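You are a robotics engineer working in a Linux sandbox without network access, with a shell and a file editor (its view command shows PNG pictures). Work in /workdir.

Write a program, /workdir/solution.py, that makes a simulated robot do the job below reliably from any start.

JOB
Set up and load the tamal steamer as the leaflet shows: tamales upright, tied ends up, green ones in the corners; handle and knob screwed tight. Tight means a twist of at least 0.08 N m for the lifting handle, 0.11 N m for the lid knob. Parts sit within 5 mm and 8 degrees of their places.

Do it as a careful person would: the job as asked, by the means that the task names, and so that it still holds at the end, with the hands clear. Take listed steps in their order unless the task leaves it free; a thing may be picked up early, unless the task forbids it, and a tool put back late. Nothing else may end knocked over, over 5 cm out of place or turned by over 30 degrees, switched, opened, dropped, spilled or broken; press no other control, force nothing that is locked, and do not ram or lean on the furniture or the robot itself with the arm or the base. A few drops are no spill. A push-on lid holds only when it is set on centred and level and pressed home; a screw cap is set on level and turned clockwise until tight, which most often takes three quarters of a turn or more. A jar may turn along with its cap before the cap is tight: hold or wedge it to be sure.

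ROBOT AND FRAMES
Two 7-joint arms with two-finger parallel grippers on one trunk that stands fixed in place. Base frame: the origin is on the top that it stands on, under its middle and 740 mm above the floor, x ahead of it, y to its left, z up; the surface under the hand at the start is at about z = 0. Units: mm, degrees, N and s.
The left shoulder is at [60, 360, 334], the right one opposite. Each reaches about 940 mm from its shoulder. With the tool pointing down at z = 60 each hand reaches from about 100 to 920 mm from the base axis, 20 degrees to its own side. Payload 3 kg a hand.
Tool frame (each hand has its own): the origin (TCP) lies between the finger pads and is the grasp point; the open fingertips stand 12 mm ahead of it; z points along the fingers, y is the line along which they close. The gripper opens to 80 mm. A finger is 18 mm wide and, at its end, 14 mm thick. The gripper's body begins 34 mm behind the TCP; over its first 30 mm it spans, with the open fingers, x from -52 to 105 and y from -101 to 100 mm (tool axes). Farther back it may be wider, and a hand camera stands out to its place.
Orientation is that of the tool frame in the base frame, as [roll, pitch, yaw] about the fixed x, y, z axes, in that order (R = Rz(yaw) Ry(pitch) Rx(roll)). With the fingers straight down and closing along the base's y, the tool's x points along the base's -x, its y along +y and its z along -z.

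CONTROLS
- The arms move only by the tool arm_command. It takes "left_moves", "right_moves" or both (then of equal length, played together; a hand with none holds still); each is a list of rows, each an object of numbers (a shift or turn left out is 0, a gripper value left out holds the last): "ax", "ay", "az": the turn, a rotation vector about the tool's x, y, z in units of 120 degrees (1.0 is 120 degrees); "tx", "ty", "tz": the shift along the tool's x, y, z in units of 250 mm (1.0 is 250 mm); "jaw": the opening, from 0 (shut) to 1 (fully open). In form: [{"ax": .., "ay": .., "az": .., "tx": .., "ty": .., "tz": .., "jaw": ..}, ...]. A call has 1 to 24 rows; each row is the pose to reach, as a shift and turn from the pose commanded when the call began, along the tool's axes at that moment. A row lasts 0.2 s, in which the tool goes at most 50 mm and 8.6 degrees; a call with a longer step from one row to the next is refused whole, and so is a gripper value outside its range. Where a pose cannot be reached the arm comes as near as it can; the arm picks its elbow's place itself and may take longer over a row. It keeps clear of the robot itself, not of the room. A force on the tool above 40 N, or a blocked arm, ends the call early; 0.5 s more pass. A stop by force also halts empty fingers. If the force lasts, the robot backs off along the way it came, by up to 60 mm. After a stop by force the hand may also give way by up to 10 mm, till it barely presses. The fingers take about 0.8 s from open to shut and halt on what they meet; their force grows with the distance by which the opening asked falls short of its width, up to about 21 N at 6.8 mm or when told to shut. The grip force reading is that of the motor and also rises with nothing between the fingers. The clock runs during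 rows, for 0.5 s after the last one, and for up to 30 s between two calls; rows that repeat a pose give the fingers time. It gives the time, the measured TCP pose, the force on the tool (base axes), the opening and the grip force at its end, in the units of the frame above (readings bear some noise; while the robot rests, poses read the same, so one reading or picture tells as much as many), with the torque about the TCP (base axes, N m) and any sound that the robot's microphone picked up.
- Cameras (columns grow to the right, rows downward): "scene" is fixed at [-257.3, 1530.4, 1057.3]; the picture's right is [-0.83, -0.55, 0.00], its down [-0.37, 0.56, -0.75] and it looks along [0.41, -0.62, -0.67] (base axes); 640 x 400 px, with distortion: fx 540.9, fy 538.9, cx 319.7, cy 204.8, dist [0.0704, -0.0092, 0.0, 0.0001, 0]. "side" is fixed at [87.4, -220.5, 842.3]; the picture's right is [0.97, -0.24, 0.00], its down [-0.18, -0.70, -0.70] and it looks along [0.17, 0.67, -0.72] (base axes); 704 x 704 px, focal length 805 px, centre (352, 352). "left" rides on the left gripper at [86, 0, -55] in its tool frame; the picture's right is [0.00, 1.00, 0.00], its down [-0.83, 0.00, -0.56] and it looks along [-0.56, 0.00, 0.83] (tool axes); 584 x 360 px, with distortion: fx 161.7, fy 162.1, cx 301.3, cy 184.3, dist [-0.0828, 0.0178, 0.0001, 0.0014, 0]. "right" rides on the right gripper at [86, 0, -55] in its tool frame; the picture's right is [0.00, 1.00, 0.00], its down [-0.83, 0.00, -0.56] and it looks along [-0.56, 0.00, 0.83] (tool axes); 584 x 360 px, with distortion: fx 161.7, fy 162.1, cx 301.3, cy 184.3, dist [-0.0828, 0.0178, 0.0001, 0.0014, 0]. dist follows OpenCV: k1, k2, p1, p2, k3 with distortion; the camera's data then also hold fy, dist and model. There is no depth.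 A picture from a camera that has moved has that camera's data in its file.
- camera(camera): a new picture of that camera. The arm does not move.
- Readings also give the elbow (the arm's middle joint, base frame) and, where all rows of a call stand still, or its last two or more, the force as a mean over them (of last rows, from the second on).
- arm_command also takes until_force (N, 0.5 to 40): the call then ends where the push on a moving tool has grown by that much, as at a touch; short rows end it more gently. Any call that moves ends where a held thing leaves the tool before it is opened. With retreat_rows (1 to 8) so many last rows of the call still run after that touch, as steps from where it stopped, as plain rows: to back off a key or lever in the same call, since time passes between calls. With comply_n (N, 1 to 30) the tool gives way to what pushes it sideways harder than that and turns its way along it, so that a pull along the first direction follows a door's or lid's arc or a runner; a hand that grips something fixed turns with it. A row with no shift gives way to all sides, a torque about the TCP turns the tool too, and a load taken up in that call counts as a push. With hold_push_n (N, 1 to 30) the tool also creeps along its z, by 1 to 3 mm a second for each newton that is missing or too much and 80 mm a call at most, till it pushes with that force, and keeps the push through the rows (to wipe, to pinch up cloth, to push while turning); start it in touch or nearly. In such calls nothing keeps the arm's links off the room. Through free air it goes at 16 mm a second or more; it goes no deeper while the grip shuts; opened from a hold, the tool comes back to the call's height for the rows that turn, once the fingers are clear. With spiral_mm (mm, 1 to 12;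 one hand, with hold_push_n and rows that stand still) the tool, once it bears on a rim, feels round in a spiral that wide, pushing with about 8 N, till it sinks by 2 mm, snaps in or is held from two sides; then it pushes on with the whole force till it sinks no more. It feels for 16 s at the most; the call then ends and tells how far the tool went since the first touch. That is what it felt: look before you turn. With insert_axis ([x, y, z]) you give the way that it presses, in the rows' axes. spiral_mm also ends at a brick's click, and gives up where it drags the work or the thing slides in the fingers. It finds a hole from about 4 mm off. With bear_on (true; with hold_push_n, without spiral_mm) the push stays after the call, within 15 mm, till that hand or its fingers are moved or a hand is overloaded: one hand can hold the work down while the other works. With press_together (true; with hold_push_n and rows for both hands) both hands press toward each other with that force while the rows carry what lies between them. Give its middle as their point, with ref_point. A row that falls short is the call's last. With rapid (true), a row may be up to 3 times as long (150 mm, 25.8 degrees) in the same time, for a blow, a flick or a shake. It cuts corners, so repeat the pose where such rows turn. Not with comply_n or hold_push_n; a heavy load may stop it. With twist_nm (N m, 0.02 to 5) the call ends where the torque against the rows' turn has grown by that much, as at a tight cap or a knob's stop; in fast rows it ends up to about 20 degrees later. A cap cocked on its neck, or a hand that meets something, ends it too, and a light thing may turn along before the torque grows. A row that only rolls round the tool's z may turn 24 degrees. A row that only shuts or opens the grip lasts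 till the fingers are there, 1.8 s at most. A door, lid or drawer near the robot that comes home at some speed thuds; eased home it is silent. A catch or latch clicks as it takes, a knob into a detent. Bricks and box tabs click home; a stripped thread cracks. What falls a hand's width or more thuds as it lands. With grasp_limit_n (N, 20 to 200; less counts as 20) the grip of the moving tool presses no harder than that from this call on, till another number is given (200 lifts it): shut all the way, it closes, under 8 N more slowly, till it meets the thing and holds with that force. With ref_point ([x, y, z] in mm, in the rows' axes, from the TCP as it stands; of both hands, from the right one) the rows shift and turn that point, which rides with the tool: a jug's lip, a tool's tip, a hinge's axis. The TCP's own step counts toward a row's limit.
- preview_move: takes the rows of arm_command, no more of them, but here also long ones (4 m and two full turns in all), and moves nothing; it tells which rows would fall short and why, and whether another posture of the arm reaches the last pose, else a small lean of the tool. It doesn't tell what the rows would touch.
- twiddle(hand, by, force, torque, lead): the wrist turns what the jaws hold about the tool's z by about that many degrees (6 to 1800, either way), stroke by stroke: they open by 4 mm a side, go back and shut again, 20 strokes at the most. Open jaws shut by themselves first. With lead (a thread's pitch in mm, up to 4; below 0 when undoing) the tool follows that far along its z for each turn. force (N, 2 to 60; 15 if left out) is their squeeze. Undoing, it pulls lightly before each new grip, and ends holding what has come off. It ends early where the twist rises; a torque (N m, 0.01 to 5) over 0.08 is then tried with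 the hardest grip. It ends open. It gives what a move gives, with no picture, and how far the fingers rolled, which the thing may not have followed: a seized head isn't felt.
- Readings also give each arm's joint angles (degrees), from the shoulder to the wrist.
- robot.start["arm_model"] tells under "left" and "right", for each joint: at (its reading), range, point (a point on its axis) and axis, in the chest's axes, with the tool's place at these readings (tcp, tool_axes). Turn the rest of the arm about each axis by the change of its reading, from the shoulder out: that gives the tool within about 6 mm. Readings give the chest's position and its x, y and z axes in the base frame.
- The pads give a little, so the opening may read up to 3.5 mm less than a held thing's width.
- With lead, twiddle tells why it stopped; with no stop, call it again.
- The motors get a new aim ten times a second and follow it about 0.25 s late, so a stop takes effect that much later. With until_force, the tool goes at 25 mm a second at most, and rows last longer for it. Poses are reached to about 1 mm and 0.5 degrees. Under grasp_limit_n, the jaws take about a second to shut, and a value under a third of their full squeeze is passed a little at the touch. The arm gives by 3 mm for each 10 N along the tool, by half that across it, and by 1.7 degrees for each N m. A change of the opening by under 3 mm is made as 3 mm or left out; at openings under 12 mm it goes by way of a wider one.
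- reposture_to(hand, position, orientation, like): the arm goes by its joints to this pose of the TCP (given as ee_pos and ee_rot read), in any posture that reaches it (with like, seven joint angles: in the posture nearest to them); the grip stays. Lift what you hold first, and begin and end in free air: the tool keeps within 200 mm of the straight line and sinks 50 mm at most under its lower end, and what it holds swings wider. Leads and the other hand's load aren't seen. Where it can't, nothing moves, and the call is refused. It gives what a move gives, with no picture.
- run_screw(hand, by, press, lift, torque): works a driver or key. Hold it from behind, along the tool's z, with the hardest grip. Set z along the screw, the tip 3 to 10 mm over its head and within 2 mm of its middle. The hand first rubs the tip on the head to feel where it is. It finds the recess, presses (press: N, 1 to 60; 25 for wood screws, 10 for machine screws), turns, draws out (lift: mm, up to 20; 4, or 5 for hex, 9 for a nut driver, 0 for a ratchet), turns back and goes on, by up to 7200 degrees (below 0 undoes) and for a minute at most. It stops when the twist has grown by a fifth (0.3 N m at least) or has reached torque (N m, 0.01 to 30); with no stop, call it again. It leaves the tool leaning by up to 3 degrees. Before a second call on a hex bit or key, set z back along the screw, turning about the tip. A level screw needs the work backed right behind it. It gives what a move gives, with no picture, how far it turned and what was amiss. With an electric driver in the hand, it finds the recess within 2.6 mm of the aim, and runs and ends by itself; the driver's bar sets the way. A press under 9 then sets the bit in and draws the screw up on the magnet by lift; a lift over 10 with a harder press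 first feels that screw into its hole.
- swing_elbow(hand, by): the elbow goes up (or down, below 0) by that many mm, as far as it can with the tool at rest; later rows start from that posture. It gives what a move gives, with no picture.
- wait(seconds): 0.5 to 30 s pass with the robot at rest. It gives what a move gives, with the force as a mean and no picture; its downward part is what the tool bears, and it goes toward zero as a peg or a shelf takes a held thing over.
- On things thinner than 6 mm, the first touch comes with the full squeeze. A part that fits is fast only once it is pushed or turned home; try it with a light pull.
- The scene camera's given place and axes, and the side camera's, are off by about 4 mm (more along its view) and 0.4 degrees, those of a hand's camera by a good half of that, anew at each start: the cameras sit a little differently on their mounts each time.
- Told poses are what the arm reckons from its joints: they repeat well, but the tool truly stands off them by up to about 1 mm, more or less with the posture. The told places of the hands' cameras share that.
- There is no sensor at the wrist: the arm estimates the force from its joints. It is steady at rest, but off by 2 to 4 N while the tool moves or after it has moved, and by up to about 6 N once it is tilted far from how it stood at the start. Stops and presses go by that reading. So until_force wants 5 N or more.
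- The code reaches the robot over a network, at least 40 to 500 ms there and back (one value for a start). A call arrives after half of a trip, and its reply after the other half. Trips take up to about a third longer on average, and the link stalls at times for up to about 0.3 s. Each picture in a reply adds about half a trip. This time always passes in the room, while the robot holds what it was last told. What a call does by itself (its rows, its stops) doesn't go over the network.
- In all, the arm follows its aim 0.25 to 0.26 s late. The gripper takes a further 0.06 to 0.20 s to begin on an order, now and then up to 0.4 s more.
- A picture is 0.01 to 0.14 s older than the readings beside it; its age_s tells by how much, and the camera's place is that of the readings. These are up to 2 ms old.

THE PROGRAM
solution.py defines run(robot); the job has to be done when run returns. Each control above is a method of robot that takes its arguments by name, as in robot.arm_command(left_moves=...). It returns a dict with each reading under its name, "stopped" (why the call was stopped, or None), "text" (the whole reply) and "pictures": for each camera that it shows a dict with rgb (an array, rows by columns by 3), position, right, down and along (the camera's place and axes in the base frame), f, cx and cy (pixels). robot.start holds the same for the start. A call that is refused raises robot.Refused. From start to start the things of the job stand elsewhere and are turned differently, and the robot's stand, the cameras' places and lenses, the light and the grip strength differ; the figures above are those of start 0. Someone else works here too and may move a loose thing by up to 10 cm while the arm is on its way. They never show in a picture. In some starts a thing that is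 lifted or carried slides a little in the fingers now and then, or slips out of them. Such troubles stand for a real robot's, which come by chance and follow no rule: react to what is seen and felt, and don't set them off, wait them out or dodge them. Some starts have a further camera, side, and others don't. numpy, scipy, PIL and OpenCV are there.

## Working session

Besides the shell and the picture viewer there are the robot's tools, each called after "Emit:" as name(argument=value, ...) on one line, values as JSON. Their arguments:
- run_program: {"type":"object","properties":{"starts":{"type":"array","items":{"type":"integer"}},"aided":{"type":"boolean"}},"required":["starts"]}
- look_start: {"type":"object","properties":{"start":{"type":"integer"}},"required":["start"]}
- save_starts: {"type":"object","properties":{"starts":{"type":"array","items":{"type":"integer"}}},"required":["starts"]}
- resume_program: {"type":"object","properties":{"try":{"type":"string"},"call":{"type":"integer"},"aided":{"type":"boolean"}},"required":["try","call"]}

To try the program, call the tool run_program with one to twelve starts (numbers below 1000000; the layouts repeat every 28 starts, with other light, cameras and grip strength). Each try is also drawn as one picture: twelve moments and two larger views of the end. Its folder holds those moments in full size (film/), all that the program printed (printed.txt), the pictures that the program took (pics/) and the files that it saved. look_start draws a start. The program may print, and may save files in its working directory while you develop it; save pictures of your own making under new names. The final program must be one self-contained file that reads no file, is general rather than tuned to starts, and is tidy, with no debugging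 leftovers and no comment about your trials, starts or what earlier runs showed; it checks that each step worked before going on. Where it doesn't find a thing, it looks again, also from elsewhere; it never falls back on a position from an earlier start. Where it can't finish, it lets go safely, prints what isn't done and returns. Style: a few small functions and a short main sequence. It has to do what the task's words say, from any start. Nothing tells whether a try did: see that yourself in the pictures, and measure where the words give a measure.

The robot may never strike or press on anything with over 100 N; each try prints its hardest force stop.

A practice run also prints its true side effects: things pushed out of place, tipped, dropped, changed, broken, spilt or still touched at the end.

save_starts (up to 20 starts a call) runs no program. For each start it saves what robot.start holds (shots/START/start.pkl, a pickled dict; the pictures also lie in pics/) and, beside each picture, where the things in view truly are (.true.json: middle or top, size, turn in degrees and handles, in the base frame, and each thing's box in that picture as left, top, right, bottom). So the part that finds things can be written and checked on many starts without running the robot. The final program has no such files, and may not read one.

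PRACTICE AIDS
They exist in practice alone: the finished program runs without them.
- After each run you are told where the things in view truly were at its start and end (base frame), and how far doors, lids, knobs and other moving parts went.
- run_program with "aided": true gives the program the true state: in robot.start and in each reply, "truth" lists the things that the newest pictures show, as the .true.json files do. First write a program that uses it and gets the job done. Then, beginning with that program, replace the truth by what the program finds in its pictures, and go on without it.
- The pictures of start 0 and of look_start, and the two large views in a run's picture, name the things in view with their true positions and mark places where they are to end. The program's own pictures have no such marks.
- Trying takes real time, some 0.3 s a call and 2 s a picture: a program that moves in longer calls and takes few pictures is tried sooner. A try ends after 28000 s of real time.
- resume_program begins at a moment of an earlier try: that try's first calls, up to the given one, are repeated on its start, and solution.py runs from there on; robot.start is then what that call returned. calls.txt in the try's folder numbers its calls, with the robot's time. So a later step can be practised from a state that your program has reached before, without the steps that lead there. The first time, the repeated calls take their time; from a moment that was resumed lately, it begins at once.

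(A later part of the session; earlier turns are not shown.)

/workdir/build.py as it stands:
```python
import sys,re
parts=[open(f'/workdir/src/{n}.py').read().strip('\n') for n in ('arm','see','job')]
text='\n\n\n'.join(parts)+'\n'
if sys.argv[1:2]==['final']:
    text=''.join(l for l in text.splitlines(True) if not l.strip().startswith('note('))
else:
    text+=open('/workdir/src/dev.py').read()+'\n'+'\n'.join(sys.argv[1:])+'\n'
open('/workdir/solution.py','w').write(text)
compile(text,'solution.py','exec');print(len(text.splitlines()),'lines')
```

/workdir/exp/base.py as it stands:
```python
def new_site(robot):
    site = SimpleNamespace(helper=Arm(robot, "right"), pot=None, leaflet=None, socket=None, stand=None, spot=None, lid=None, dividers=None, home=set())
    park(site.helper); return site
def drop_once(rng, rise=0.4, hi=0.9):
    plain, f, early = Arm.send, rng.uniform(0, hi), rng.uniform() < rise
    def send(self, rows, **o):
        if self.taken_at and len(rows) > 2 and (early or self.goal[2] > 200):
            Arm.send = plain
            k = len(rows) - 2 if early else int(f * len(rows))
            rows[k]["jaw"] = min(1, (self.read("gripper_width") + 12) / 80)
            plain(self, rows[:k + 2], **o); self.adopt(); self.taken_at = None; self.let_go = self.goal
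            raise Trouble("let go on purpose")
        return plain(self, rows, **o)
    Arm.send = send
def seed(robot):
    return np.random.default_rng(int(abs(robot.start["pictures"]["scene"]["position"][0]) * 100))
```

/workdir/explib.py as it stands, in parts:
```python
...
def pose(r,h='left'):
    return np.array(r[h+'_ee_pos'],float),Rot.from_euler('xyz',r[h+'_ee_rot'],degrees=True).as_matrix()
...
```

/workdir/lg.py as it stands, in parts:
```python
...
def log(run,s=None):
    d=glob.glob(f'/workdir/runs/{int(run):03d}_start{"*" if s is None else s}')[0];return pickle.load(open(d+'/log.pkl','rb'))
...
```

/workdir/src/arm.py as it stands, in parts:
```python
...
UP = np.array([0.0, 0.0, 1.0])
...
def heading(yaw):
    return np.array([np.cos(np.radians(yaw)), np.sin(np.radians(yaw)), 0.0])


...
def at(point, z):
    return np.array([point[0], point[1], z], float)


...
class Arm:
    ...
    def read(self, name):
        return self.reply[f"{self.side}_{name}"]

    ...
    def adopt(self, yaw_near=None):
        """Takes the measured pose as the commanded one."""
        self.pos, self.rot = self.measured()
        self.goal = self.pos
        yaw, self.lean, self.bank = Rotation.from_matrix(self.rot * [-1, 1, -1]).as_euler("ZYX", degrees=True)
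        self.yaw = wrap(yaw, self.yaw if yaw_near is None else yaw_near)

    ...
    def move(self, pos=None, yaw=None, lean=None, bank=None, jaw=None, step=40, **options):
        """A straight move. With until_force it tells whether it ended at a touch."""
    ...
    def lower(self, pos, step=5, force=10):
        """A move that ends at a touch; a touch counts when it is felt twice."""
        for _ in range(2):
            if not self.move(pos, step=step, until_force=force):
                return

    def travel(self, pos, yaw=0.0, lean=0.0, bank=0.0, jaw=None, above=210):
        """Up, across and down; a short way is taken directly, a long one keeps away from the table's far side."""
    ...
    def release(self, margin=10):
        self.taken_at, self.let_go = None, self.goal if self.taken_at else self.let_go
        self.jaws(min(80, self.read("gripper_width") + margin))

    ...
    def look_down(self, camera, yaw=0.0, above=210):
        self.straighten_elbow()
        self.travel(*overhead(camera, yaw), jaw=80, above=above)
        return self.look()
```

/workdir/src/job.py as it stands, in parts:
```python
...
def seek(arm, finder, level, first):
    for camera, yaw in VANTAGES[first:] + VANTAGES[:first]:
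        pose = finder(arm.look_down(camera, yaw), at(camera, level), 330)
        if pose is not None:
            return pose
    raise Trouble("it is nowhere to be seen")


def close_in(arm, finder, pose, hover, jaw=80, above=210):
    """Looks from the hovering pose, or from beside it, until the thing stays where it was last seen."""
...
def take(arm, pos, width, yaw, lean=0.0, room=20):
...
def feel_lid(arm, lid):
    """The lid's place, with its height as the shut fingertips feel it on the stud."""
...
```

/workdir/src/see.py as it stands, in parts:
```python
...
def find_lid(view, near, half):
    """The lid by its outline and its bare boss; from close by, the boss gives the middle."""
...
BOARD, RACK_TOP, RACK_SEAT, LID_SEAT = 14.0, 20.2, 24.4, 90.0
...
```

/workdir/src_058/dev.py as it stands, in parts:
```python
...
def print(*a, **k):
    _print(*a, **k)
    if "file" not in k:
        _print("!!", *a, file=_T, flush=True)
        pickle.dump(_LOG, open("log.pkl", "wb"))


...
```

Emit:
run_program(starts=[0,2,3,6,10,13], aided=true)

```text
start 0: the program ran to its end; ended at 1344 s after 772 calls; force stops 0; side effects: none; picture: runs/063_start0/film.png
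truly, at the start (base frame, mm): tamal steamer pot middle [358.0, 552.0, 49.0], turned -101.0 degrees; steaming rack middle [178.0, 944.0, 25.0], turned -111.0 degrees; silver divider middle [340.0, 734.0, 33.0], turned 0.0 degrees; red divider middle [340.0, 802.0, 33.0], turned 0.0 degrees; silver divider middle [340.0, 700.0, 33.0], turned 0.0 degrees; red divider middle [340.0, 768.0, 33.0], turned 0.0 degrees; banana-leaf tamal middle [378.0, 365.0, 28.0], turned -93.0 degrees; banana-leaf tamal middle [379.0, 300.0, 28.0], turned -88.0 degrees; banana-leaf tamal middle [380.0, 227.0, 28.0], turned -91.0 degrees; banana-leaf tamal middle [380.0, 161.0, 28.0], turned -86.0 degrees; corn-husk tamal middle [243.0, 369.0, 28.0], turned -87.0 degrees; corn-husk tamal middle [244.0, 295.0, 28.0], turned -92.0 degrees; corn-husk tamal middle [245.0, 228.0, 28.0], turned -89.0 degrees; corn-husk tamal middle [245.0, 153.0, 28.0], turned -94.0 degrees; domed steamer lid middle [491.0, 951.0, 34.0], turned -107.0 degrees; lifting handle middle [195.0, 780.0, 39.0], turned -90.0 degrees
truly, at the end (base frame, mm): tamal steamer pot middle [359.0, 553.0, 49.0], turned -102.0 degrees; steaming rack middle [360.0, 553.0, 29.0], turned 31.0 degrees; silver divider middle [337.0, 558.0, 51.0], turned 78.0 degrees; red divider middle [365.0, 576.0, 51.0], turned -12.0 degrees; silver divider middle [383.0, 549.0, 51.0], turned 78.0 degrees; red divider middle [355.0, 531.0, 51.0], turned -12.0 degrees; banana-leaf tamal middle [395.0, 498.0, 73.0], turned -102.0 degrees; banana-leaf tamal middle [306.0, 517.0, 73.0], turned -102.0 degrees; banana-leaf tamal middle [413.0, 586.0, 73.0], turned -102.0 degrees; banana-leaf tamal middle [327.0, 606.0, 73.0], turned -102.0 degrees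; corn-husk tamal middle [407.0, 542.0, 73.0], turned -102.0 degrees; corn-husk tamal middle [351.0, 507.0, 73.0], turned -12.0 degrees; corn-husk tamal middle [371.0, 598.0, 73.0], turned -13.0 degrees; corn-husk tamal middle [313.0, 562.0, 73.0], turned -105.0 degrees; domed steamer lid middle [358.0, 554.0, 124.0], turned -100.0 degrees; lifting handle middle [360.0, 553.0, 81.0], turned 84.0 degrees
Trouble with a green tamal: let go on purpose 1.
Trouble with a corn tamal: let go on purpose 5.
Trouble with a corn tamal: it slipped out of the fingers.
Trouble with a corn tamal: let go on purpose 6.

start 2: the program ran to its end; ended at 1187 s after 731 calls; force stops 0; side effects: none; picture: runs/063_start2/film.png
truly, at the start (base frame, mm): tamal steamer pot middle [303.0, 570.0, 49.0], turned -94.0 degrees; steaming rack middle [141.0, 923.0, 25.0], turned -125.0 degrees; silver divider middle [340.0, 734.0, 33.0], turned 0.0 degrees; red divider middle [340.0, 802.0, 33.0], turned 0.0 degrees; silver divider middle [340.0, 700.0, 33.0], turned 0.0 degrees; red divider middle [340.0, 768.0, 33.0], turned 0.0 degrees; banana-leaf tamal middle [368.0, 403.0, 28.0], turned -90.0 degrees; banana-leaf tamal middle [372.0, 337.0, 28.0], turned -85.0 degrees; banana-leaf tamal middle [375.0, 265.0, 28.0], turned -88.0 degrees; banana-leaf tamal middle [378.0, 199.0, 28.0], turned -83.0 degrees; corn-husk tamal middle [233.0, 401.0, 28.0], turned -84.0 degrees; corn-husk tamal middle [237.0, 327.0, 28.0], turned -89.0 degrees; corn-husk tamal middle [240.0, 260.0, 28.0], turned -86.0 degrees; corn-husk tamal middle [244.0, 185.0, 28.0], turned -91.0 degrees; domed steamer lid middle [530.0, 940.0, 34.0], turned -71.0 degrees; lifting handle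 middle [195.0, 780.0, 39.0], turned -90.0 degrees
truly, at the end (base frame, mm): tamal steamer pot middle [304.0, 568.0, 49.0], turned -94.0 degrees; steaming rack middle [305.0, 569.0, 29.0], turned -168.0 degrees; silver divider middle [281.0, 570.0, 51.0], turned 86.0 degrees; red divider middle [306.0, 592.0, 51.0], turned -4.0 degrees; silver divider middle [328.0, 567.0, 51.0], turned 86.0 degrees; red divider middle [303.0, 546.0, 51.0], turned -4.0 degrees; banana-leaf tamal middle [347.0, 520.0, 73.0], turned -94.0 degrees; banana-leaf tamal middle [256.0, 524.0, 73.0], turned -94.0 degrees; banana-leaf tamal middle [353.0, 609.0, 73.0], turned -93.0 degrees; banana-leaf tamal middle [264.0, 615.0, 73.0], turned -50.0 degrees; corn-husk tamal middle [352.0, 565.0, 73.0], turned -94.0 degrees; corn-husk tamal middle [301.0, 519.0, 73.0], turned -4.0 degrees; corn-husk tamal middle [309.0, 615.0, 73.0], turned -4.0 degrees; corn-husk tamal middle [257.0, 572.0, 73.0], turned -94.0 degrees; domed steamer lid middle [305.0, 567.0, 124.0], turned -89.0 degrees; lifting handle middle [305.0, 569.0, 81.0], turned -94.0 degrees
Trouble with a green tamal: let go on purpose 2.
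Trouble with a green tamal: the grip missed.
Trouble with a green tamal: let go on purpose 5.
Trouble with a corn tamal: let go on purpose 4.

start 3: the program ran to its end; ended at 1376 s after 883 calls; force stops 0; side effects: ts leaf0 broken; ts leaf1 broken; picture: runs/063_start3/film.png
truly, at the start (base frame, mm): tamal steamer pot middle [356.0, 555.0, 49.0], turned -88.0 degrees; steaming rack middle [220.0, 939.0, 25.0], turned -105.0 degrees; silver divider middle [340.0, 734.0, 33.0], turned 0.0 degrees; red divider middle [340.0, 802.0, 33.0], turned 0.0 degrees; silver divider middle [340.0, 700.0, 33.0], turned 0.0 degrees; red divider middle [340.0, 768.0, 33.0], turned 0.0 degrees; banana-leaf tamal middle [409.0, 369.0, 28.0], turned -95.0 degrees; banana-leaf tamal middle [407.0, 304.0, 28.0], turned -90.0 degrees; banana-leaf tamal middle [405.0, 231.0, 28.0], turned -93.0 degrees; banana-leaf tamal middle [403.0, 165.0, 28.0], turned -88.0 degrees; corn-husk tamal middle [274.0, 378.0, 28.0], turned -89.0 degrees; corn-husk tamal middle [272.0, 304.0, 28.0], turned -94.0 degrees; corn-husk tamal middle [270.0, 237.0, 28.0], turned -91.0 degrees; corn-husk tamal middle [268.0, 163.0, 28.0], turned -96.0 degrees; domed steamer lid middle [449.0, 933.0, 34.0], turned -95.0 degrees; lifting handle middle [195.0, 780.0, 39.0], turned -90.0 degrees
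truly, at the end (base frame, mm): tamal steamer pot middle [356.0, 544.0, 49.0], turned -88.0 degrees; steaming rack middle [356.0, 544.0, 29.0], turned -150.0 degrees; silver divider middle [333.0, 544.0, 51.0], turned 92.0 degrees; red divider middle [356.0, 568.0, 51.0], turned 1.0 degrees; silver divider middle [380.0, 544.0, 51.0], turned 92.0 degrees; red divider middle [357.0, 520.0, 51.0], turned 1.0 degrees; banana-leaf tamal middle [400.0, 497.0, 73.0], turned -89.0 degrees; banana-leaf tamal middle [307.0, 497.0, 73.0], turned -62.0 degrees; banana-leaf tamal middle [398.0, 588.0, 73.0], turned -89.0 degrees; banana-leaf tamal middle [308.0, 585.0, 73.0], turned -88.0 degrees; corn-husk tamal middle [402.0, 545.0, 73.0], turned -88.0 degrees; corn-husk tamal middle [355.0, 494.0, 73.0], turned 1.0 degrees; corn-husk tamal middle [353.0, 589.0, 73.0], turned 1.0 degrees; corn-husk tamal middle [305.0, 543.0, 73.0], turned -89.0 degrees; domed steamer lid middle [357.0, 545.0, 124.0], turned -126.0 degrees; lifting handle middle [356.0, 544.0, 81.0], turned -101.0 degrees
Trouble with a green tamal: let go on purpose 7.
Trouble with a green tamal: let go on purpose 1.
Trouble with a corn tamal: the hand has no room at the tamal.
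Trouble with a corn tamal: let go on purpose 5.
Trouble with a corn tamal: the hand has no room at the tamal.
Trouble with a corn tamal: the hand has no room at the tamal.
Trouble with a corn tamal: it was lost from sight.

start 6: the program ran to its end; ended at 813 s after 398 calls; force stops 0; side effects: none; picture: runs/063_start6/film.png
truly, at the start (base frame, mm): tamal steamer pot middle [354.0, 587.0, 49.0], turned -90.0 degrees; steaming rack middle [268.0, 967.0, 25.0], turned -70.0 degrees; silver divider middle [340.0, 734.0, 33.0], turned 0.0 degrees; red divider middle [340.0, 802.0, 33.0], turned 0.0 degrees; silver divider middle [340.0, 700.0, 33.0], turned 0.0 degrees; red divider middle [340.0, 768.0, 33.0], turned 0.0 degrees; banana-leaf tamal middle [411.0, 335.0, 28.0], turned -115.0 degrees; banana-leaf tamal middle [386.0, 274.0, 28.0], turned -110.0 degrees; banana-leaf tamal middle [359.0, 207.0, 28.0], turned -113.0 degrees; banana-leaf tamal middle [334.0, 146.0, 28.0], turned -108.0 degrees; corn-husk tamal middle [288.0, 391.0, 28.0], turned -109.0 degrees; corn-husk tamal middle [260.0, 322.0, 28.0], turned -114.0 degrees; corn-husk tamal middle [234.0, 259.0, 28.0], turned -111.0 degrees; corn-husk tamal middle [206.0, 191.0, 28.0], turned -116.0 degrees; domed steamer lid middle [490.0, 952.0, 34.0], turned -97.0 degrees; lifting handle middle [195.0, 780.0, 39.0], turned -90.0 degrees
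truly, at the end (base frame, mm): tamal steamer pot middle [354.0, 587.0, 49.0], turned -90.0 degrees; steaming rack middle [355.0, 587.0, 29.0], turned -114.0 degrees; silver divider middle [330.0, 587.0, 51.0], turned 90.0 degrees; red divider middle [354.0, 610.0, 51.0], turned 0.0 degrees; silver divider middle [377.0, 587.0, 51.0], turned -90.0 degrees; red divider middle [354.0, 564.0, 51.0], turned 0.0 degrees; banana-leaf tamal middle [409.0, 335.0, 28.0], turned -114.0 degrees; banana-leaf tamal middle [400.0, 632.0, 73.0], turned -90.0 degrees; banana-leaf tamal middle [503.0, 376.0, 21.0], turned 133.0 degrees; banana-leaf tamal middle [309.0, 631.0, 73.0], turned -90.0 degrees; corn-husk tamal middle [288.0, 391.0, 28.0], turned -109.0 degrees; corn-husk tamal middle [260.0, 322.0, 28.0], turned -114.0 degrees; corn-husk tamal middle [234.0, 259.0, 28.0], turned -111.0 degrees; corn-husk tamal middle [206.0, 191.0, 28.0], turned -116.0 degrees; domed steamer lid middle [490.0, 952.0, 34.0], turned -97.0 degrees; lifting handle middle [355.0, 587.0, 81.0], turned -97.0 degrees
Trouble with a silver divider: it slipped out of the fingers.
Trouble with a green tamal: let go on purpose 6.
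Trouble with a green tamal: the hand has no room at the tamal.
Trouble with a green tamal: the hand has no room at the tamal.
Trouble with a green tamal: the hand has no room at the tamal.
Trouble with a green tamal: the hand has no room at the tamal.
Trouble with a green tamal: the hand has no room at the tamal.
Trouble with a green tamal: the hand has no room at the tamal.
FAILED 11

start 10: the program ran to its end; ended at 1503 s after 954 calls; force stops 0; side effects: ts leaf2 broken; picture: runs/063_start10/film.png
truly, at the start (base frame, mm): tamal steamer pot middle [310.0, 559.0, 49.0], turned -92.0 degrees; steaming rack middle [218.0, 961.0, 25.0], turned -59.0 degrees; silver divider middle [340.0, 734.0, 33.0], turned 0.0 degrees; red divider middle [340.0, 802.0, 33.0], turned 0.0 degrees; silver divider middle [340.0, 700.0, 33.0], turned 0.0 degrees; red divider middle [340.0, 768.0, 33.0], turned 0.0 degrees; banana-leaf tamal middle [347.0, 375.0, 28.0], turned -76.0 degrees; banana-leaf tamal middle [366.0, 312.0, 28.0], turned -71.0 degrees; banana-leaf tamal middle [387.0, 243.0, 28.0], turned -74.0 degrees; banana-leaf tamal middle [405.0, 180.0, 28.0], turned -69.0 degrees; corn-husk tamal middle [216.0, 341.0, 28.0], turned -70.0 degrees; corn-husk tamal middle [237.0, 270.0, 28.0], turned -75.0 degrees; corn-husk tamal middle [257.0, 206.0, 28.0], turned -72.0 degrees; corn-husk tamal middle [278.0, 134.0, 28.0], turned -77.0 degrees; domed steamer lid middle [553.0, 850.0, 34.0], turned -99.0 degrees; lifting handle middle [195.0, 780.0, 39.0], turned -90.0 degrees
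truly, at the end (base frame, mm): tamal steamer pot middle [309.0, 548.0, 49.0], turned -94.0 degrees; steaming rack middle [309.0, 547.0, 29.0], turned -104.0 degrees; silver divider middle [286.0, 549.0, 51.0], turned 86.0 degrees; red divider middle [311.0, 571.0, 51.0], turned 176.0 degrees; silver divider middle [333.0, 547.0, 51.0], turned 86.0 degrees; red divider middle [308.0, 524.0, 51.0], turned -2.0 degrees; banana-leaf tamal middle [260.0, 504.0, 73.0], turned -94.0 degrees; banana-leaf tamal middle [358.0, 588.0, 73.0], turned -94.0 degrees; banana-leaf tamal middle [268.0, 594.0, 73.0], turned -95.0 degrees; banana-leaf tamal middle [355.0, 498.0, 73.0], turned -96.0 degrees; corn-husk tamal middle [357.0, 544.0, 73.0], turned -94.0 degrees; corn-husk tamal middle [308.0, 499.0, 73.0], turned -3.0 degrees; corn-husk tamal middle [315.0, 594.0, 73.0], turned -4.0 degrees; corn-husk tamal middle [262.0, 550.0, 73.0], turned -94.0 degrees; domed steamer lid middle [308.0, 548.0, 128.0], turned -107.0 degrees; lifting handle middle [309.0, 547.0, 81.0], turned -98.0 degrees
Trouble with a red divider: it slipped out of the fingers.
Trouble with a green tamal: let go on purpose 7.
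Trouble with a green tamal: the grip missed.
Trouble with a green tamal: the grip missed.
Trouble with a corn tamal: let go on purpose 5.
Trouble with a corn tamal: it slipped out of the fingers.
FAILED 17

start 13: the program ran to its end; ended at 1288 s after 723 calls; force stops 0; side effects: none; picture: runs/063_start13/film.png
truly, at the start (base frame, mm): tamal steamer pot middle [299.0, 569.0, 49.0], turned -91.0 degrees; steaming rack middle [129.0, 919.0, 25.0], turned -81.0 degrees; silver divider middle [340.0, 734.0, 33.0], turned 0.0 degrees; red divider middle [340.0, 802.0, 33.0], turned 0.0 degrees; silver divider middle [340.0, 700.0, 33.0], turned 0.0 degrees; red divider middle [340.0, 768.0, 33.0], turned 0.0 degrees; banana-leaf tamal middle [367.0, 365.0, 28.0], turned -102.0 degrees; banana-leaf tamal middle [357.0, 300.0, 28.0], turned -97.0 degrees; banana-leaf tamal middle [346.0, 228.0, 28.0], turned -100.0 degrees; banana-leaf tamal middle [336.0, 163.0, 28.0], turned -95.0 degrees; corn-husk tamal middle [235.0, 391.0, 28.0], turned -96.0 degrees; corn-husk tamal middle [223.0, 317.0, 28.0], turned -101.0 degrees; corn-husk tamal middle [213.0, 251.0, 28.0], turned -98.0 degrees; corn-husk tamal middle [201.0, 177.0, 28.0], turned -103.0 degrees; domed steamer lid middle [561.0, 933.0, 34.0], turned -64.0 degrees; lifting handle middle [195.0, 780.0, 39.0], turned -90.0 degrees
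truly, at the end (base frame, mm): tamal steamer pot middle [301.0, 573.0, 49.0], turned -92.0 degrees; steaming rack middle [301.0, 574.0, 29.0], turned 105.0 degrees; silver divider middle [278.0, 575.0, 51.0], turned 88.0 degrees; red divider middle [302.0, 598.0, 51.0], turned -3.0 degrees; silver divider middle [325.0, 573.0, 51.0], turned 88.0 degrees; red divider middle [301.0, 550.0, 51.0], turned -2.0 degrees; banana-leaf tamal middle [346.0, 526.0, 73.0], turned -92.0 degrees; banana-leaf tamal middle [255.0, 530.0, 73.0], turned -92.0 degrees; banana-leaf tamal middle [349.0, 616.0, 73.0], turned -92.0 degrees; banana-leaf tamal middle [258.0, 622.0, 73.0], turned -92.0 degrees; corn-husk tamal middle [349.0, 573.0, 73.0], turned -93.0 degrees; corn-husk tamal middle [298.0, 527.0, 73.0], turned -2.0 degrees; corn-husk tamal middle [304.0, 622.0, 73.0], turned -45.0 degrees; domed steamer lid middle [302.0, 574.0, 124.0], turned -90.0 degrees; lifting handle middle [301.0, 574.0, 81.0], turned 133.0 degrees; lid knob middle [302.0, 574.0, 162.0], turned -135.0 degrees
Trouble with a green tamal: let go on purpose 5.
Trouble with a corn tamal: let go on purpose 2.
Trouble with a corn tamal: let go on purpose 1.
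```

```bash
cd /workdir && for s in 0 2 3 10 13; do echo "-- $s"; awk '/== the lid/{n=1} /== the knob/{n=0} n' runs/063_start$s/trace.txt | grep -E "hook_lid|felt|# lid" | grep -v travel | awk '/^[0-9]/{printf "%s %s F%s | ", substr($3,1,5),$5,$9; next}{print}' | cut -c1-330 | head -6; done
```

```text
-- 0
lower 358.6,550.0,175.8 F0.7,0.2,-3.6 | hook_ 359.4,539.3,176.7 F0.4,2.2,-3.2 | hook_ 359.0,548.8,163.6 F0.4,2.2,0.7 | lower 359.3,549.0,163.3 F-0.9,3.7,0.3 | lower 359.1,549.1,162.6 F0.0,3.4,0.1 |    # felt 90.0
   # lid [358.88, 550.15, 90.0, 0.0]
-- 2
lower 304.4,566.8,175.9 F-2.0,-1.6,-3.3 | hook_ 304.2,556.9,175.9 F-2.5,4.2,-3.1 | hook_ 303.8,565.9,163.9 F-1.9,0.7,-0.9 | lower 303.9,566.8,162.5 F-1.2,0.1,-2.1 | lower 303.9,566.7,162.6 F0.1,0.4,-1.1 |    # felt 90.1
   # lid [304.25, 567.83, 90.0, 0.0]
-- 3
lower 355.7,551.1,175.8 F0.3,0.2,-1.6 | hook_ 355.1,541.7,178.0 F-3.5,8.2,2.9 | hook_ 355.6,550.1,166.4 F-4.2,2.4,7.4 | lower 355.5,549.9,166.6 F-1.5,4.2,-1.8 | lower 355.4,550.1,166.4 F-1.0,1.2,-2.6 |    # felt 95.2
   # lid [354.33, 549.45, 90.0, 0.0]
   # felt 95.3
lower 356.0,551.4,175.6 F-0.4,-0.5,-2.4 | hook_ 356.3,538.6,177.3 F2.0,4.6,0.1 | hook_ 357.2,548.5,166.3 F4.0,5.2,4.9 | lower 357.3,548.7,166.2 F0.7,0.1,-2.4 | lower 357.4,548.9,166.1 F-0.6,0.4,-1.4 |    # felt 94.6
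   # lid [354.15, 547.94, 90.0, 0.0]
   # felt 94.8
-- 10
lower 310.7,556.0,175.2 F-0.3,0.7,-2.3 | hook_ 310.7,547.4,177.8 F-0.8,6.7,1.2 | hook_ 310.2,552.6,168.5 F-5.0,-9.6,14.2 | lower 309.9,553.5,169.5 F-0.3,-3.9,2.2 | lower 310.0,553.3,169.7 F0.9,0.1,-0.9 |    # felt 95.3
   # lid [310.22, 551.75, 90.0, 0.0]
   # felt 95.1
lower 310.0,555.5,175.9 F1.3,-0.7,-1.9 | hook_ 310.1,543.1,175.2 F1.2,1.5,-2.6 | hook_ 311.9,552.6,166.7 F4.4,-4.5,6.0 | lower 311.6,552.5,167.1 F2.1,1.9,-1.2 | lower 310.8,552.9,167.4 F0.7,0.7,-1.9 |    # felt 94.8
   # lid [309.53, 551.59, 90.0, 0.0]
   # felt 94.8
-- 13
lower 299.7,569.1,175.7 F-0.3,-0.3,-4.5 | hook_ 299.4,559.0,175.6 F1.9,-1.0,-5.2 | hook_ 300.0,568.4,163.3 F1.3,-0.4,-3.1 | lower 300.2,569.0,162.3 F0.1,1.8,-2.7 | lower 299.8,568.8,162.2 F0.1,1.6,-2.1 |    # felt 89.4
   # lid [300.28, 570.59, 90.0, 0.0]
```

```bash
cd /workdir && grep -A1 "== the lid" runs/063_start3/trace.txt | cut -c1-60; grep -B4 "== the lid" runs/063_start3/trace.txt | cut -c1-70; python3 - <<'EOF'
from lg import *
L=log(63,3);print(L[-1]['mount'].round(3).tolist(),L[-1]['table'].tolist())
EOF
awk '{print}' runs/063_start3/calls.txt | sed -n '700,704p'; grep -c . runs/063_start3/calls.txt
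```

```text
== the lid {}
1112 l travel<look_down n1 368.0,602.1,210.4 y90 l34 F -0.9,
1111 l travel<look_down n1 368.1,601.1,176.6 y90 l34 F -0.6,-0.1,0.9 T
   look 141
   # pot [355.27, 553.68, 0.0, 2.32]
   # tuft 1.0
== the lid {}
[0.965, -1.467, -1.554, 0.419, -0.095, -0.032] [199.0, 192.0, 167.0]
700 1084.0 s camera
701 1087.4 s arm_command
702 1088.2 s arm_command
703 1089.8 s arm_command
704 1091.4 s arm_command
883
```

```bash
cd /workdir && awk '$2>1109 && $2<1113' runs/063_start3/calls.txt; cat > exp/e21.py <<'EOF'
def slide_lid(arm, pot):
    arm.travel(at(pot, 190) + [0, 4, 0], above=190 if arm.goal[2] > 150 else 210)
    arm.lower(at(arm.goal, 160), step=3, force=6); z0 = arm.goal[2]
    arm.release(19)
    arm.move(at(pot, 165.5), step=3)
    arm.move(at(pot, 165.5) - [0, 9.5 + 4, 0], step=1.5); f = arm.read("force")
    arm.move(at(pot, 165.5), step=3)
    return z0, f
def _run(robot):
    arm = Arm(robot, "left"); arm.adopt(90)
    arm.mount, arm.table = np.array([0.965, -1.467, -1.554, 0.419, -0.095, -0.032]), np.array([199.0, 192.0, 167.0])
    pot = np.array([355.27, 553.68, 0.0])
    lid = close_in(arm, find_lid, seek(arm, find_lid, 0, 0), lambda pose: (at(pose, 125), 0), 60)[:3]
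    for k, (r, a) in enumerate([(0, 0), (2.5, 0), (2.5, 90), (2.5, 180), (2.5, 270), (3, 45), (3, 225), (3, 135), (3, 315), (4, 0), (4, 180), (0, 0)]):
        take(arm, lid + 71.5 * UP, 5.2, 0)
        z0, f = slide_lid(arm, pot + r * heading(a))
        top = feel_lid(arm, pot)
        seen = find_lid(arm.look_down(at(pot, 330), 90), at(pot, LID_SEAT), 30)
        print(r, a, "touch", round(z0, 1), f, "felt", round(top[2], 1), "lid", (seen[:3] - pot).round(1)[:2])
        lid = at(close_in(arm, find_lid, seen, lambda pose: (pose[:3] + 125 * UP, 0), 60), top[2])
EOF
python3 build.py "$(cat exp/base.py exp/e21.py)"
```

```text
713 1110.5 s arm_command
714 1111.4 s arm_command
715 1111.4 s camera
716 1112.3 s arm_command
1544 lines
```

Emit:
resume_program(try="063_start3", call=715, aided=true)

```text
start 3: the program ran to its end; ended at 1461 s after 249 calls; force stops 0; side effects: ts leaf0 broken; ts leaf1 broken; picture: runs/064_start3/film.png
truly, at the start (base frame, mm): tamal steamer pot middle [356.0, 555.0, 49.0], turned -88.0 degrees; steaming rack middle [220.0, 939.0, 25.0], turned -105.0 degrees; silver divider middle [340.0, 734.0, 33.0], turned 0.0 degrees; red divider middle [340.0, 802.0, 33.0], turned 0.0 degrees; silver divider middle [340.0, 700.0, 33.0], turned 0.0 degrees; red divider middle [340.0, 768.0, 33.0], turned 0.0 degrees; banana-leaf tamal middle [409.0, 369.0, 28.0], turned -95.0 degrees; banana-leaf tamal middle [407.0, 304.0, 28.0], turned -90.0 degrees; banana-leaf tamal middle [405.0, 231.0, 28.0], turned -93.0 degrees; banana-leaf tamal middle [403.0, 165.0, 28.0], turned -88.0 degrees; corn-husk tamal middle [274.0, 378.0, 28.0], turned -89.0 degrees; corn-husk tamal middle [272.0, 304.0, 28.0], turned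 -94.0 degrees; corn-husk tamal middle [270.0, 237.0, 28.0], turned -91.0 degrees; corn-husk tamal middle [268.0, 163.0, 28.0], turned -96.0 degrees; domed steamer lid middle [449.0, 933.0, 34.0], turned -95.0 degrees; lifting handle middle [195.0, 780.0, 39.0], turned -90.0 degrees
truly, at the end (base frame, mm): tamal steamer pot middle [356.0, 547.0, 49.0], turned -88.0 degrees; steaming rack middle [356.0, 546.0, 29.0], turned -149.0 degrees; silver divider middle [333.0, 546.0, 51.0], turned 92.0 degrees; red divider middle [356.0, 570.0, 51.0], turned 2.0 degrees; silver divider middle [380.0, 548.0, 51.0], turned 92.0 degrees; red divider middle [357.0, 523.0, 51.0], turned 2.0 degrees; banana-leaf tamal middle [398.0, 506.0, 73.0], turned -89.0 degrees; banana-leaf tamal middle [311.0, 500.0, 74.0], turned -61.0 degrees; banana-leaf tamal middle [397.0, 591.0, 73.0], turned -88.0 degrees; banana-leaf tamal middle [308.0, 587.0, 73.0], turned -87.0 degrees; corn-husk tamal middle [402.0, 549.0, 73.0], turned -88.0 degrees; corn-husk tamal middle [356.0, 496.0, 73.0], turned 2.0 degrees; corn-husk tamal middle [353.0, 592.0, 73.0], turned 2.0 degrees; corn-husk tamal middle [306.0, 545.0, 73.0], turned -88.0 degrees; domed steamer lid middle [355.0, 553.0, 129.0], turned -104.0 degrees; lifting handle middle [356.0, 546.0, 81.0], turned -100.0 degrees
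0 0 touch 169.6 [0.2, 7.6, -0.5] felt 89.9 lid [ 0.2 -2. ]
2.5 0 touch 168.6 [0.0, 5.6, -0.3] felt 90.4 lid [ 0.1 -2.2]
2.5 90 touch 169.2 [-2.2, 9.8, 1.3] felt 95.0 lid [0.2 0.3]
2.5 180 touch 169.8 [-0.6, 9.4, 0.4] felt 95.7 lid [-1.9 -2.7]
2.5 270 touch 169.1 [-0.3, 8.8, 1.5] felt 95.0 lid [-0.6 -3.1]
3 45 touch 169.9 [1.1, 11.0, 4.6] felt 95.2 lid [-0.3 -2.9]
3 225 touch 169.3 [-1.1, 10.8, -0.2] felt 95.1 lid [-1.7 -4.3]
3 135 touch 169.9 [0.0, 3.0, 2.7] felt 95.3 lid [-1.7 -4. ]
3 315 touch 169.7 [-3.0, 9.0, 2.4] felt 95.2 lid [-0.6 -4.5]
4 0 touch 169.4 [0.2, 9.6, 4.4] felt 95.3 lid [ 1.3 -3.6]
4 180 touch 170.1 [-0.5, 8.8, 3.2] felt 95.1 lid [-1.6 -5.2]
0 0 touch 169.3 [-2.1, 1.7, 2.1] felt 95.1 lid [-0.5 -4.8]
```

```bash
cd /workdir && ls && wc -l src/*.py && cat src/arm.py
```

```text
build.py
c1.py
c2.py
c3.py
c4.py
c4o.py
c5.py
c6.py
c7.py
c8.py
c9.py
d1.py
d10.py
d11.py
d12.py
d2.py
d3.py
d4.py
d5.py
d6.py
d7.py
d8.py
d9.py
dump.py
e.py
ed.py
endcheck.py
ev.sh
exp
explib.py
f1.py
f2.py
g1.py
g2.py
g3.py
g4.py
g5.py
geo.py
kin.py
knobs.pkl
lay.py
lf.py
lg.py
lg47.py
mont.py
mounts.pkl
p1.py
p2.py
p3.py
p4.py
p5.py
p6.py
p7.py
p8.py
pics
poses.pkl
q.py
runs
s1.py
s10.py
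s11.py
s12.py
s2.py
s3.py
s4.py
s5.py
s6.py
s7.py
s8.py
s9.py
shots
sm.sh
solution.py
src
src_029
src_047
src_055
src_058
st1.py
start0
strays.pkl
t0.py
t1.py
t10.py
t11.py
t12.py
t2.py
t3.py
t4.py
t5.py
t6.py
t7.py
t8.py
t9.py
tv.sh
tw.sh
v
vt.py
x1.py
z1.py
  216 src/arm.py
   67 src/dev.py
  704 src/job.py
  520 src/see.py
 1507 total
"""Sets up and loads the tamal steamer with the left arm and the camera on its hand."""
from collections import namedtuple
from contextlib import suppress
from functools import partial
from itertools import product
from types import SimpleNamespace

import cv2
import numpy as np
from scipy.optimize import least_squares
from scipy.spatial.transform import Rotation

UP = np.array([0.0, 0.0, 1.0])
SHOULDER = np.array([60.0, 360.0, 334.0])
CAMERA = np.array([86.0, 0.0, -55.0])
OVERHEAD = 34.0
WALL = 760.0


class Trouble(Exception):
    pass


# Geometry. A pose is (x, y, z, yaw), with pitch and roll if need be; models are lists of convex solids, given by their corners.

def turn(axis, degrees):
    return Rotation.from_euler(axis, degrees, degrees=True).as_matrix()


def heading(yaw):
    return np.array([np.cos(np.radians(yaw)), np.sin(np.radians(yaw)), 0.0])


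def bearing(point):
    return np.degrees(np.arctan2(point[1] - SHOULDER[1], point[0] - SHOULDER[0]))


def wrap(angle, middle=0.0, period=360):
    return (angle - middle + period / 2) % period - period / 2 + middle


def at(point, z):
    return np.array([point[0], point[1], z], float)


def apart(one, other):
    return np.hypot(one[0] - other[0], one[1] - other[1])


def tool_axes(yaw, lean, bank=0.0):
    """Fingers down and closing across yaw; lean tips the wrist toward yaw, away from the camera, and bank tips it sideways."""
    return turn("ZYX", np.stack([yaw, lean, bank], -1)) * [-1, 1, -1]


def overhead(camera, yaw):
    """The tool's pose with which the hand camera looks straight down from that point."""
    return np.asarray(camera, float) - tool_axes(yaw, OVERHEAD) @ CAMERA, yaw, OVERHEAD


def placed(points, pose):
    return points @ turn("ZYX", [*pose[3:], 0, 0, 0][:3]).T + pose[:3]


def tilt(pose):
    return np.degrees(np.arccos(turn("ZYX", pose[3:])[2, 2]))


def circle(radius, z, count=48, depth=None):
    angle = np.arange(count) * 2 * np.pi / count
    return np.c_[radius * np.cos(angle), (depth or radius) * np.sin(angle), np.full(count, z)]


def lathe(*sections, count=48, flatten=1.0):
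    return np.vstack([circle(flatten * radius, z, count, radius) for radius, z in sections])


def tube(one, other, radius):
    ball = lathe(*[(radius * np.cos(a), radius * np.sin(a)) for a in (-1.2, -0.6, 0, 0.6, 1.2)], count=12)
    return np.vstack([ball + one, ball + other])


def box(x, y, z, spacing=1000):
    ticks = [np.linspace(low, high, 2 + int((high - low) / spacing)) for low, high in (x, y, z)]
    return np.stack(np.meshgrid(*ticks), -1).reshape(-1, 3)


# Motion

class Arm:
    def __init__(self, robot, side):
        self.robot, self.side, self.reply = robot, side, robot.start
        self.yaw, self.mount, self.table = 0.0, np.zeros(6), np.full(3, 180.0)
        self.strength, self.taken_at, self.let_go, self.view = None, None, None, None
        self.adopt()

    def read(self, name):
        return self.reply[f"{self.side}_{name}"]

    def measured(self):
        return np.array(self.read("ee_pos"), float), turn("xyz", self.read("ee_rot"))

    def adopt(self, yaw_near=None):
        """Takes the measured pose as the commanded one."""
        self.pos, self.rot = self.measured()
        self.goal = self.pos
        yaw, self.lean, self.bank = Rotation.from_matrix(self.rot * [-1, 1, -1]).as_euler("ZYX", degrees=True)
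        self.yaw = wrap(yaw, self.yaw if yaw_near is None else yaw_near)

    def row(self, pos, rot):
        shift = self.rot.T @ (pos - self.pos) / 250
        twist = Rotation.from_matrix(self.rot.T @ rot).as_rotvec(degrees=True) / 120
        return dict(zip(("tx", "ty", "tz", "ax", "ay", "az"), map(float, [*shift, *twist])))

    def send(self, rows, **options):
        self.reply = self.robot.arm_command(**{f"{self.side}_moves": rows}, **options)
        stopped = self.reply["stopped"]
        if stopped:
            self.adopt()
            if "left the tool" in stopped:
                self.taken_at, self.let_go = None, self.goal
                raise Trouble("it slipped out of the fingers")
        return stopped

    def arrive(self, waypoint):
        """Checks that the waypoint was reached and corrects a share of the error with the next move."""
        self.goal, (self.yaw, self.lean, self.bank) = waypoint[:3], waypoint[3:]
        pos, rot = self.measured()
        aimed = tool_axes(*waypoint[3:])
        gap = Rotation.from_matrix(aimed.T @ rot).as_rotvec(degrees=True)
        if np.linalg.norm(pos - self.goal) > 6 or np.linalg.norm(gap) > 3:
            self.adopt()
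            raise Trouble("the arm fell short of a pose")
        self.pos = self.goal + 0.3 * (pos - self.goal)
        self.rot = aimed @ Rotation.from_rotvec(0.3 * gap, degrees=True).as_matrix()

    def move(self, pos=None, yaw=None, lean=None, bank=None, jaw=None, step=40, **options):
        """A straight move. With until_force it tells whether it ended at a touch."""
        here = (self.goal, self.yaw, self.lean, self.bank)
        way = np.hstack([0 * old if new is None else new - old for old, new in zip(here, (pos, yaw, lean, bank))])
        count = max(1, int(np.ceil(max(np.linalg.norm(way[:3]) / step, np.hypot(abs(way[3]) + abs(way[5]), way[4]) / 7.5))))
        path = [np.hstack(here) + way * (k + 1) / count for k in range(count)]
        if max((p[:3] + HAND @ tool_axes(*p[3:]).T)[:, 0].max() for p in path) > WALL:
            raise Trouble("the wrist would come too near the wall")
        for first in range(0, count, 24):
            part = path[first:first + 24]
            rows = [self.row(p[:3], tool_axes(*p[3:])) for p in part]
            if jaw is not None:
                rows[0]["jaw"] = jaw / 80
            if self.send(rows, **options):
                if "until_force" in options:
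                    return True
                raise Trouble("the hand met something on its way")
            self.arrive(part[-1])
        return False

    def rise(self, height):
        if self.goal[2] < height - 2:
            self.move(at(self.goal, height))

    def lower(self, pos, step=5, force=10):
        """A move that ends at a touch; a touch counts when it is felt twice."""
        for _ in range(2):
            if not self.move(pos, step=step, until_force=force):
                return

    def travel(self, pos, yaw=0.0, lean=0.0, bank=0.0, jaw=None, above=210):
        """Up, across and down; a short way is taken directly, a long one keeps away from the table's far side."""
        if apart(pos, self.goal) > 30 or abs(yaw - self.yaw) > 30:
            self.rise(above)
            over, far = at(pos, max(above, pos[2])), abs(pos[1] - self.goal[1]) > 250
            if far and self.goal[0] > 530:
                self.move(np.r_[450, self.goal[1:]])
            if far and pos[0] > 530:
                self.move(np.r_[450, over[1:]], yaw, lean, bank)
            self.move(over, yaw, lean, bank, jaw)
        if np.linalg.norm(np.r_[pos - self.goal, yaw - self.yaw, lean - self.lean, bank - self.bank]) > 0.05:
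            self.move(pos, yaw, lean, bank, jaw)

    def straighten_elbow(self):
        if abs(self.read("joint angles")[2]) > 35:
            with suppress(Trouble):
                self.rise(270)
            neutral = [-bearing(self.goal), 0, 0, 150, 0, 60, self.yaw - bearing(self.goal)]
            with suppress(self.robot.Refused):
                self.reply = self.robot.reposture_to(hand=self.side, position=self.read("ee_pos"), orientation=self.read("ee_rot"),
                                                     like=[float(angle) for angle in neutral])
            self.adopt()

    def jaws(self, opening, limit=200):
        self.send([{"jaw": opening / 80}], grasp_limit_n=limit)
        return self.read("gripper_width")

    def reach_round(self, pos, slack=2.5):
        """Goes down with the open fingers on either side of a thing."""
        self.lower(pos)
        if np.linalg.norm(self.goal - pos) > slack:
            raise Trouble("the fingers met something")

    def hold(self):
        self.taken_at = (self.goal, self.yaw, self.lean)

    def release(self, margin=10):
        self.taken_at, self.let_go = None, self.goal if self.taken_at else self.let_go
        self.jaws(min(80, self.read("gripper_width") + margin))

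    def look(self):
        picture = self.robot.camera(camera=self.side)["pictures"][self.side]
        self.view = View(picture, self.measured(), self.read("gripper_width"), self.mount, self.table)
        return self.view

    def look_down(self, camera, yaw=0.0, above=210):
        self.straighten_elbow()
        self.travel(*overhead(camera, yaw), jaw=80, above=above)
        return self.look()
```

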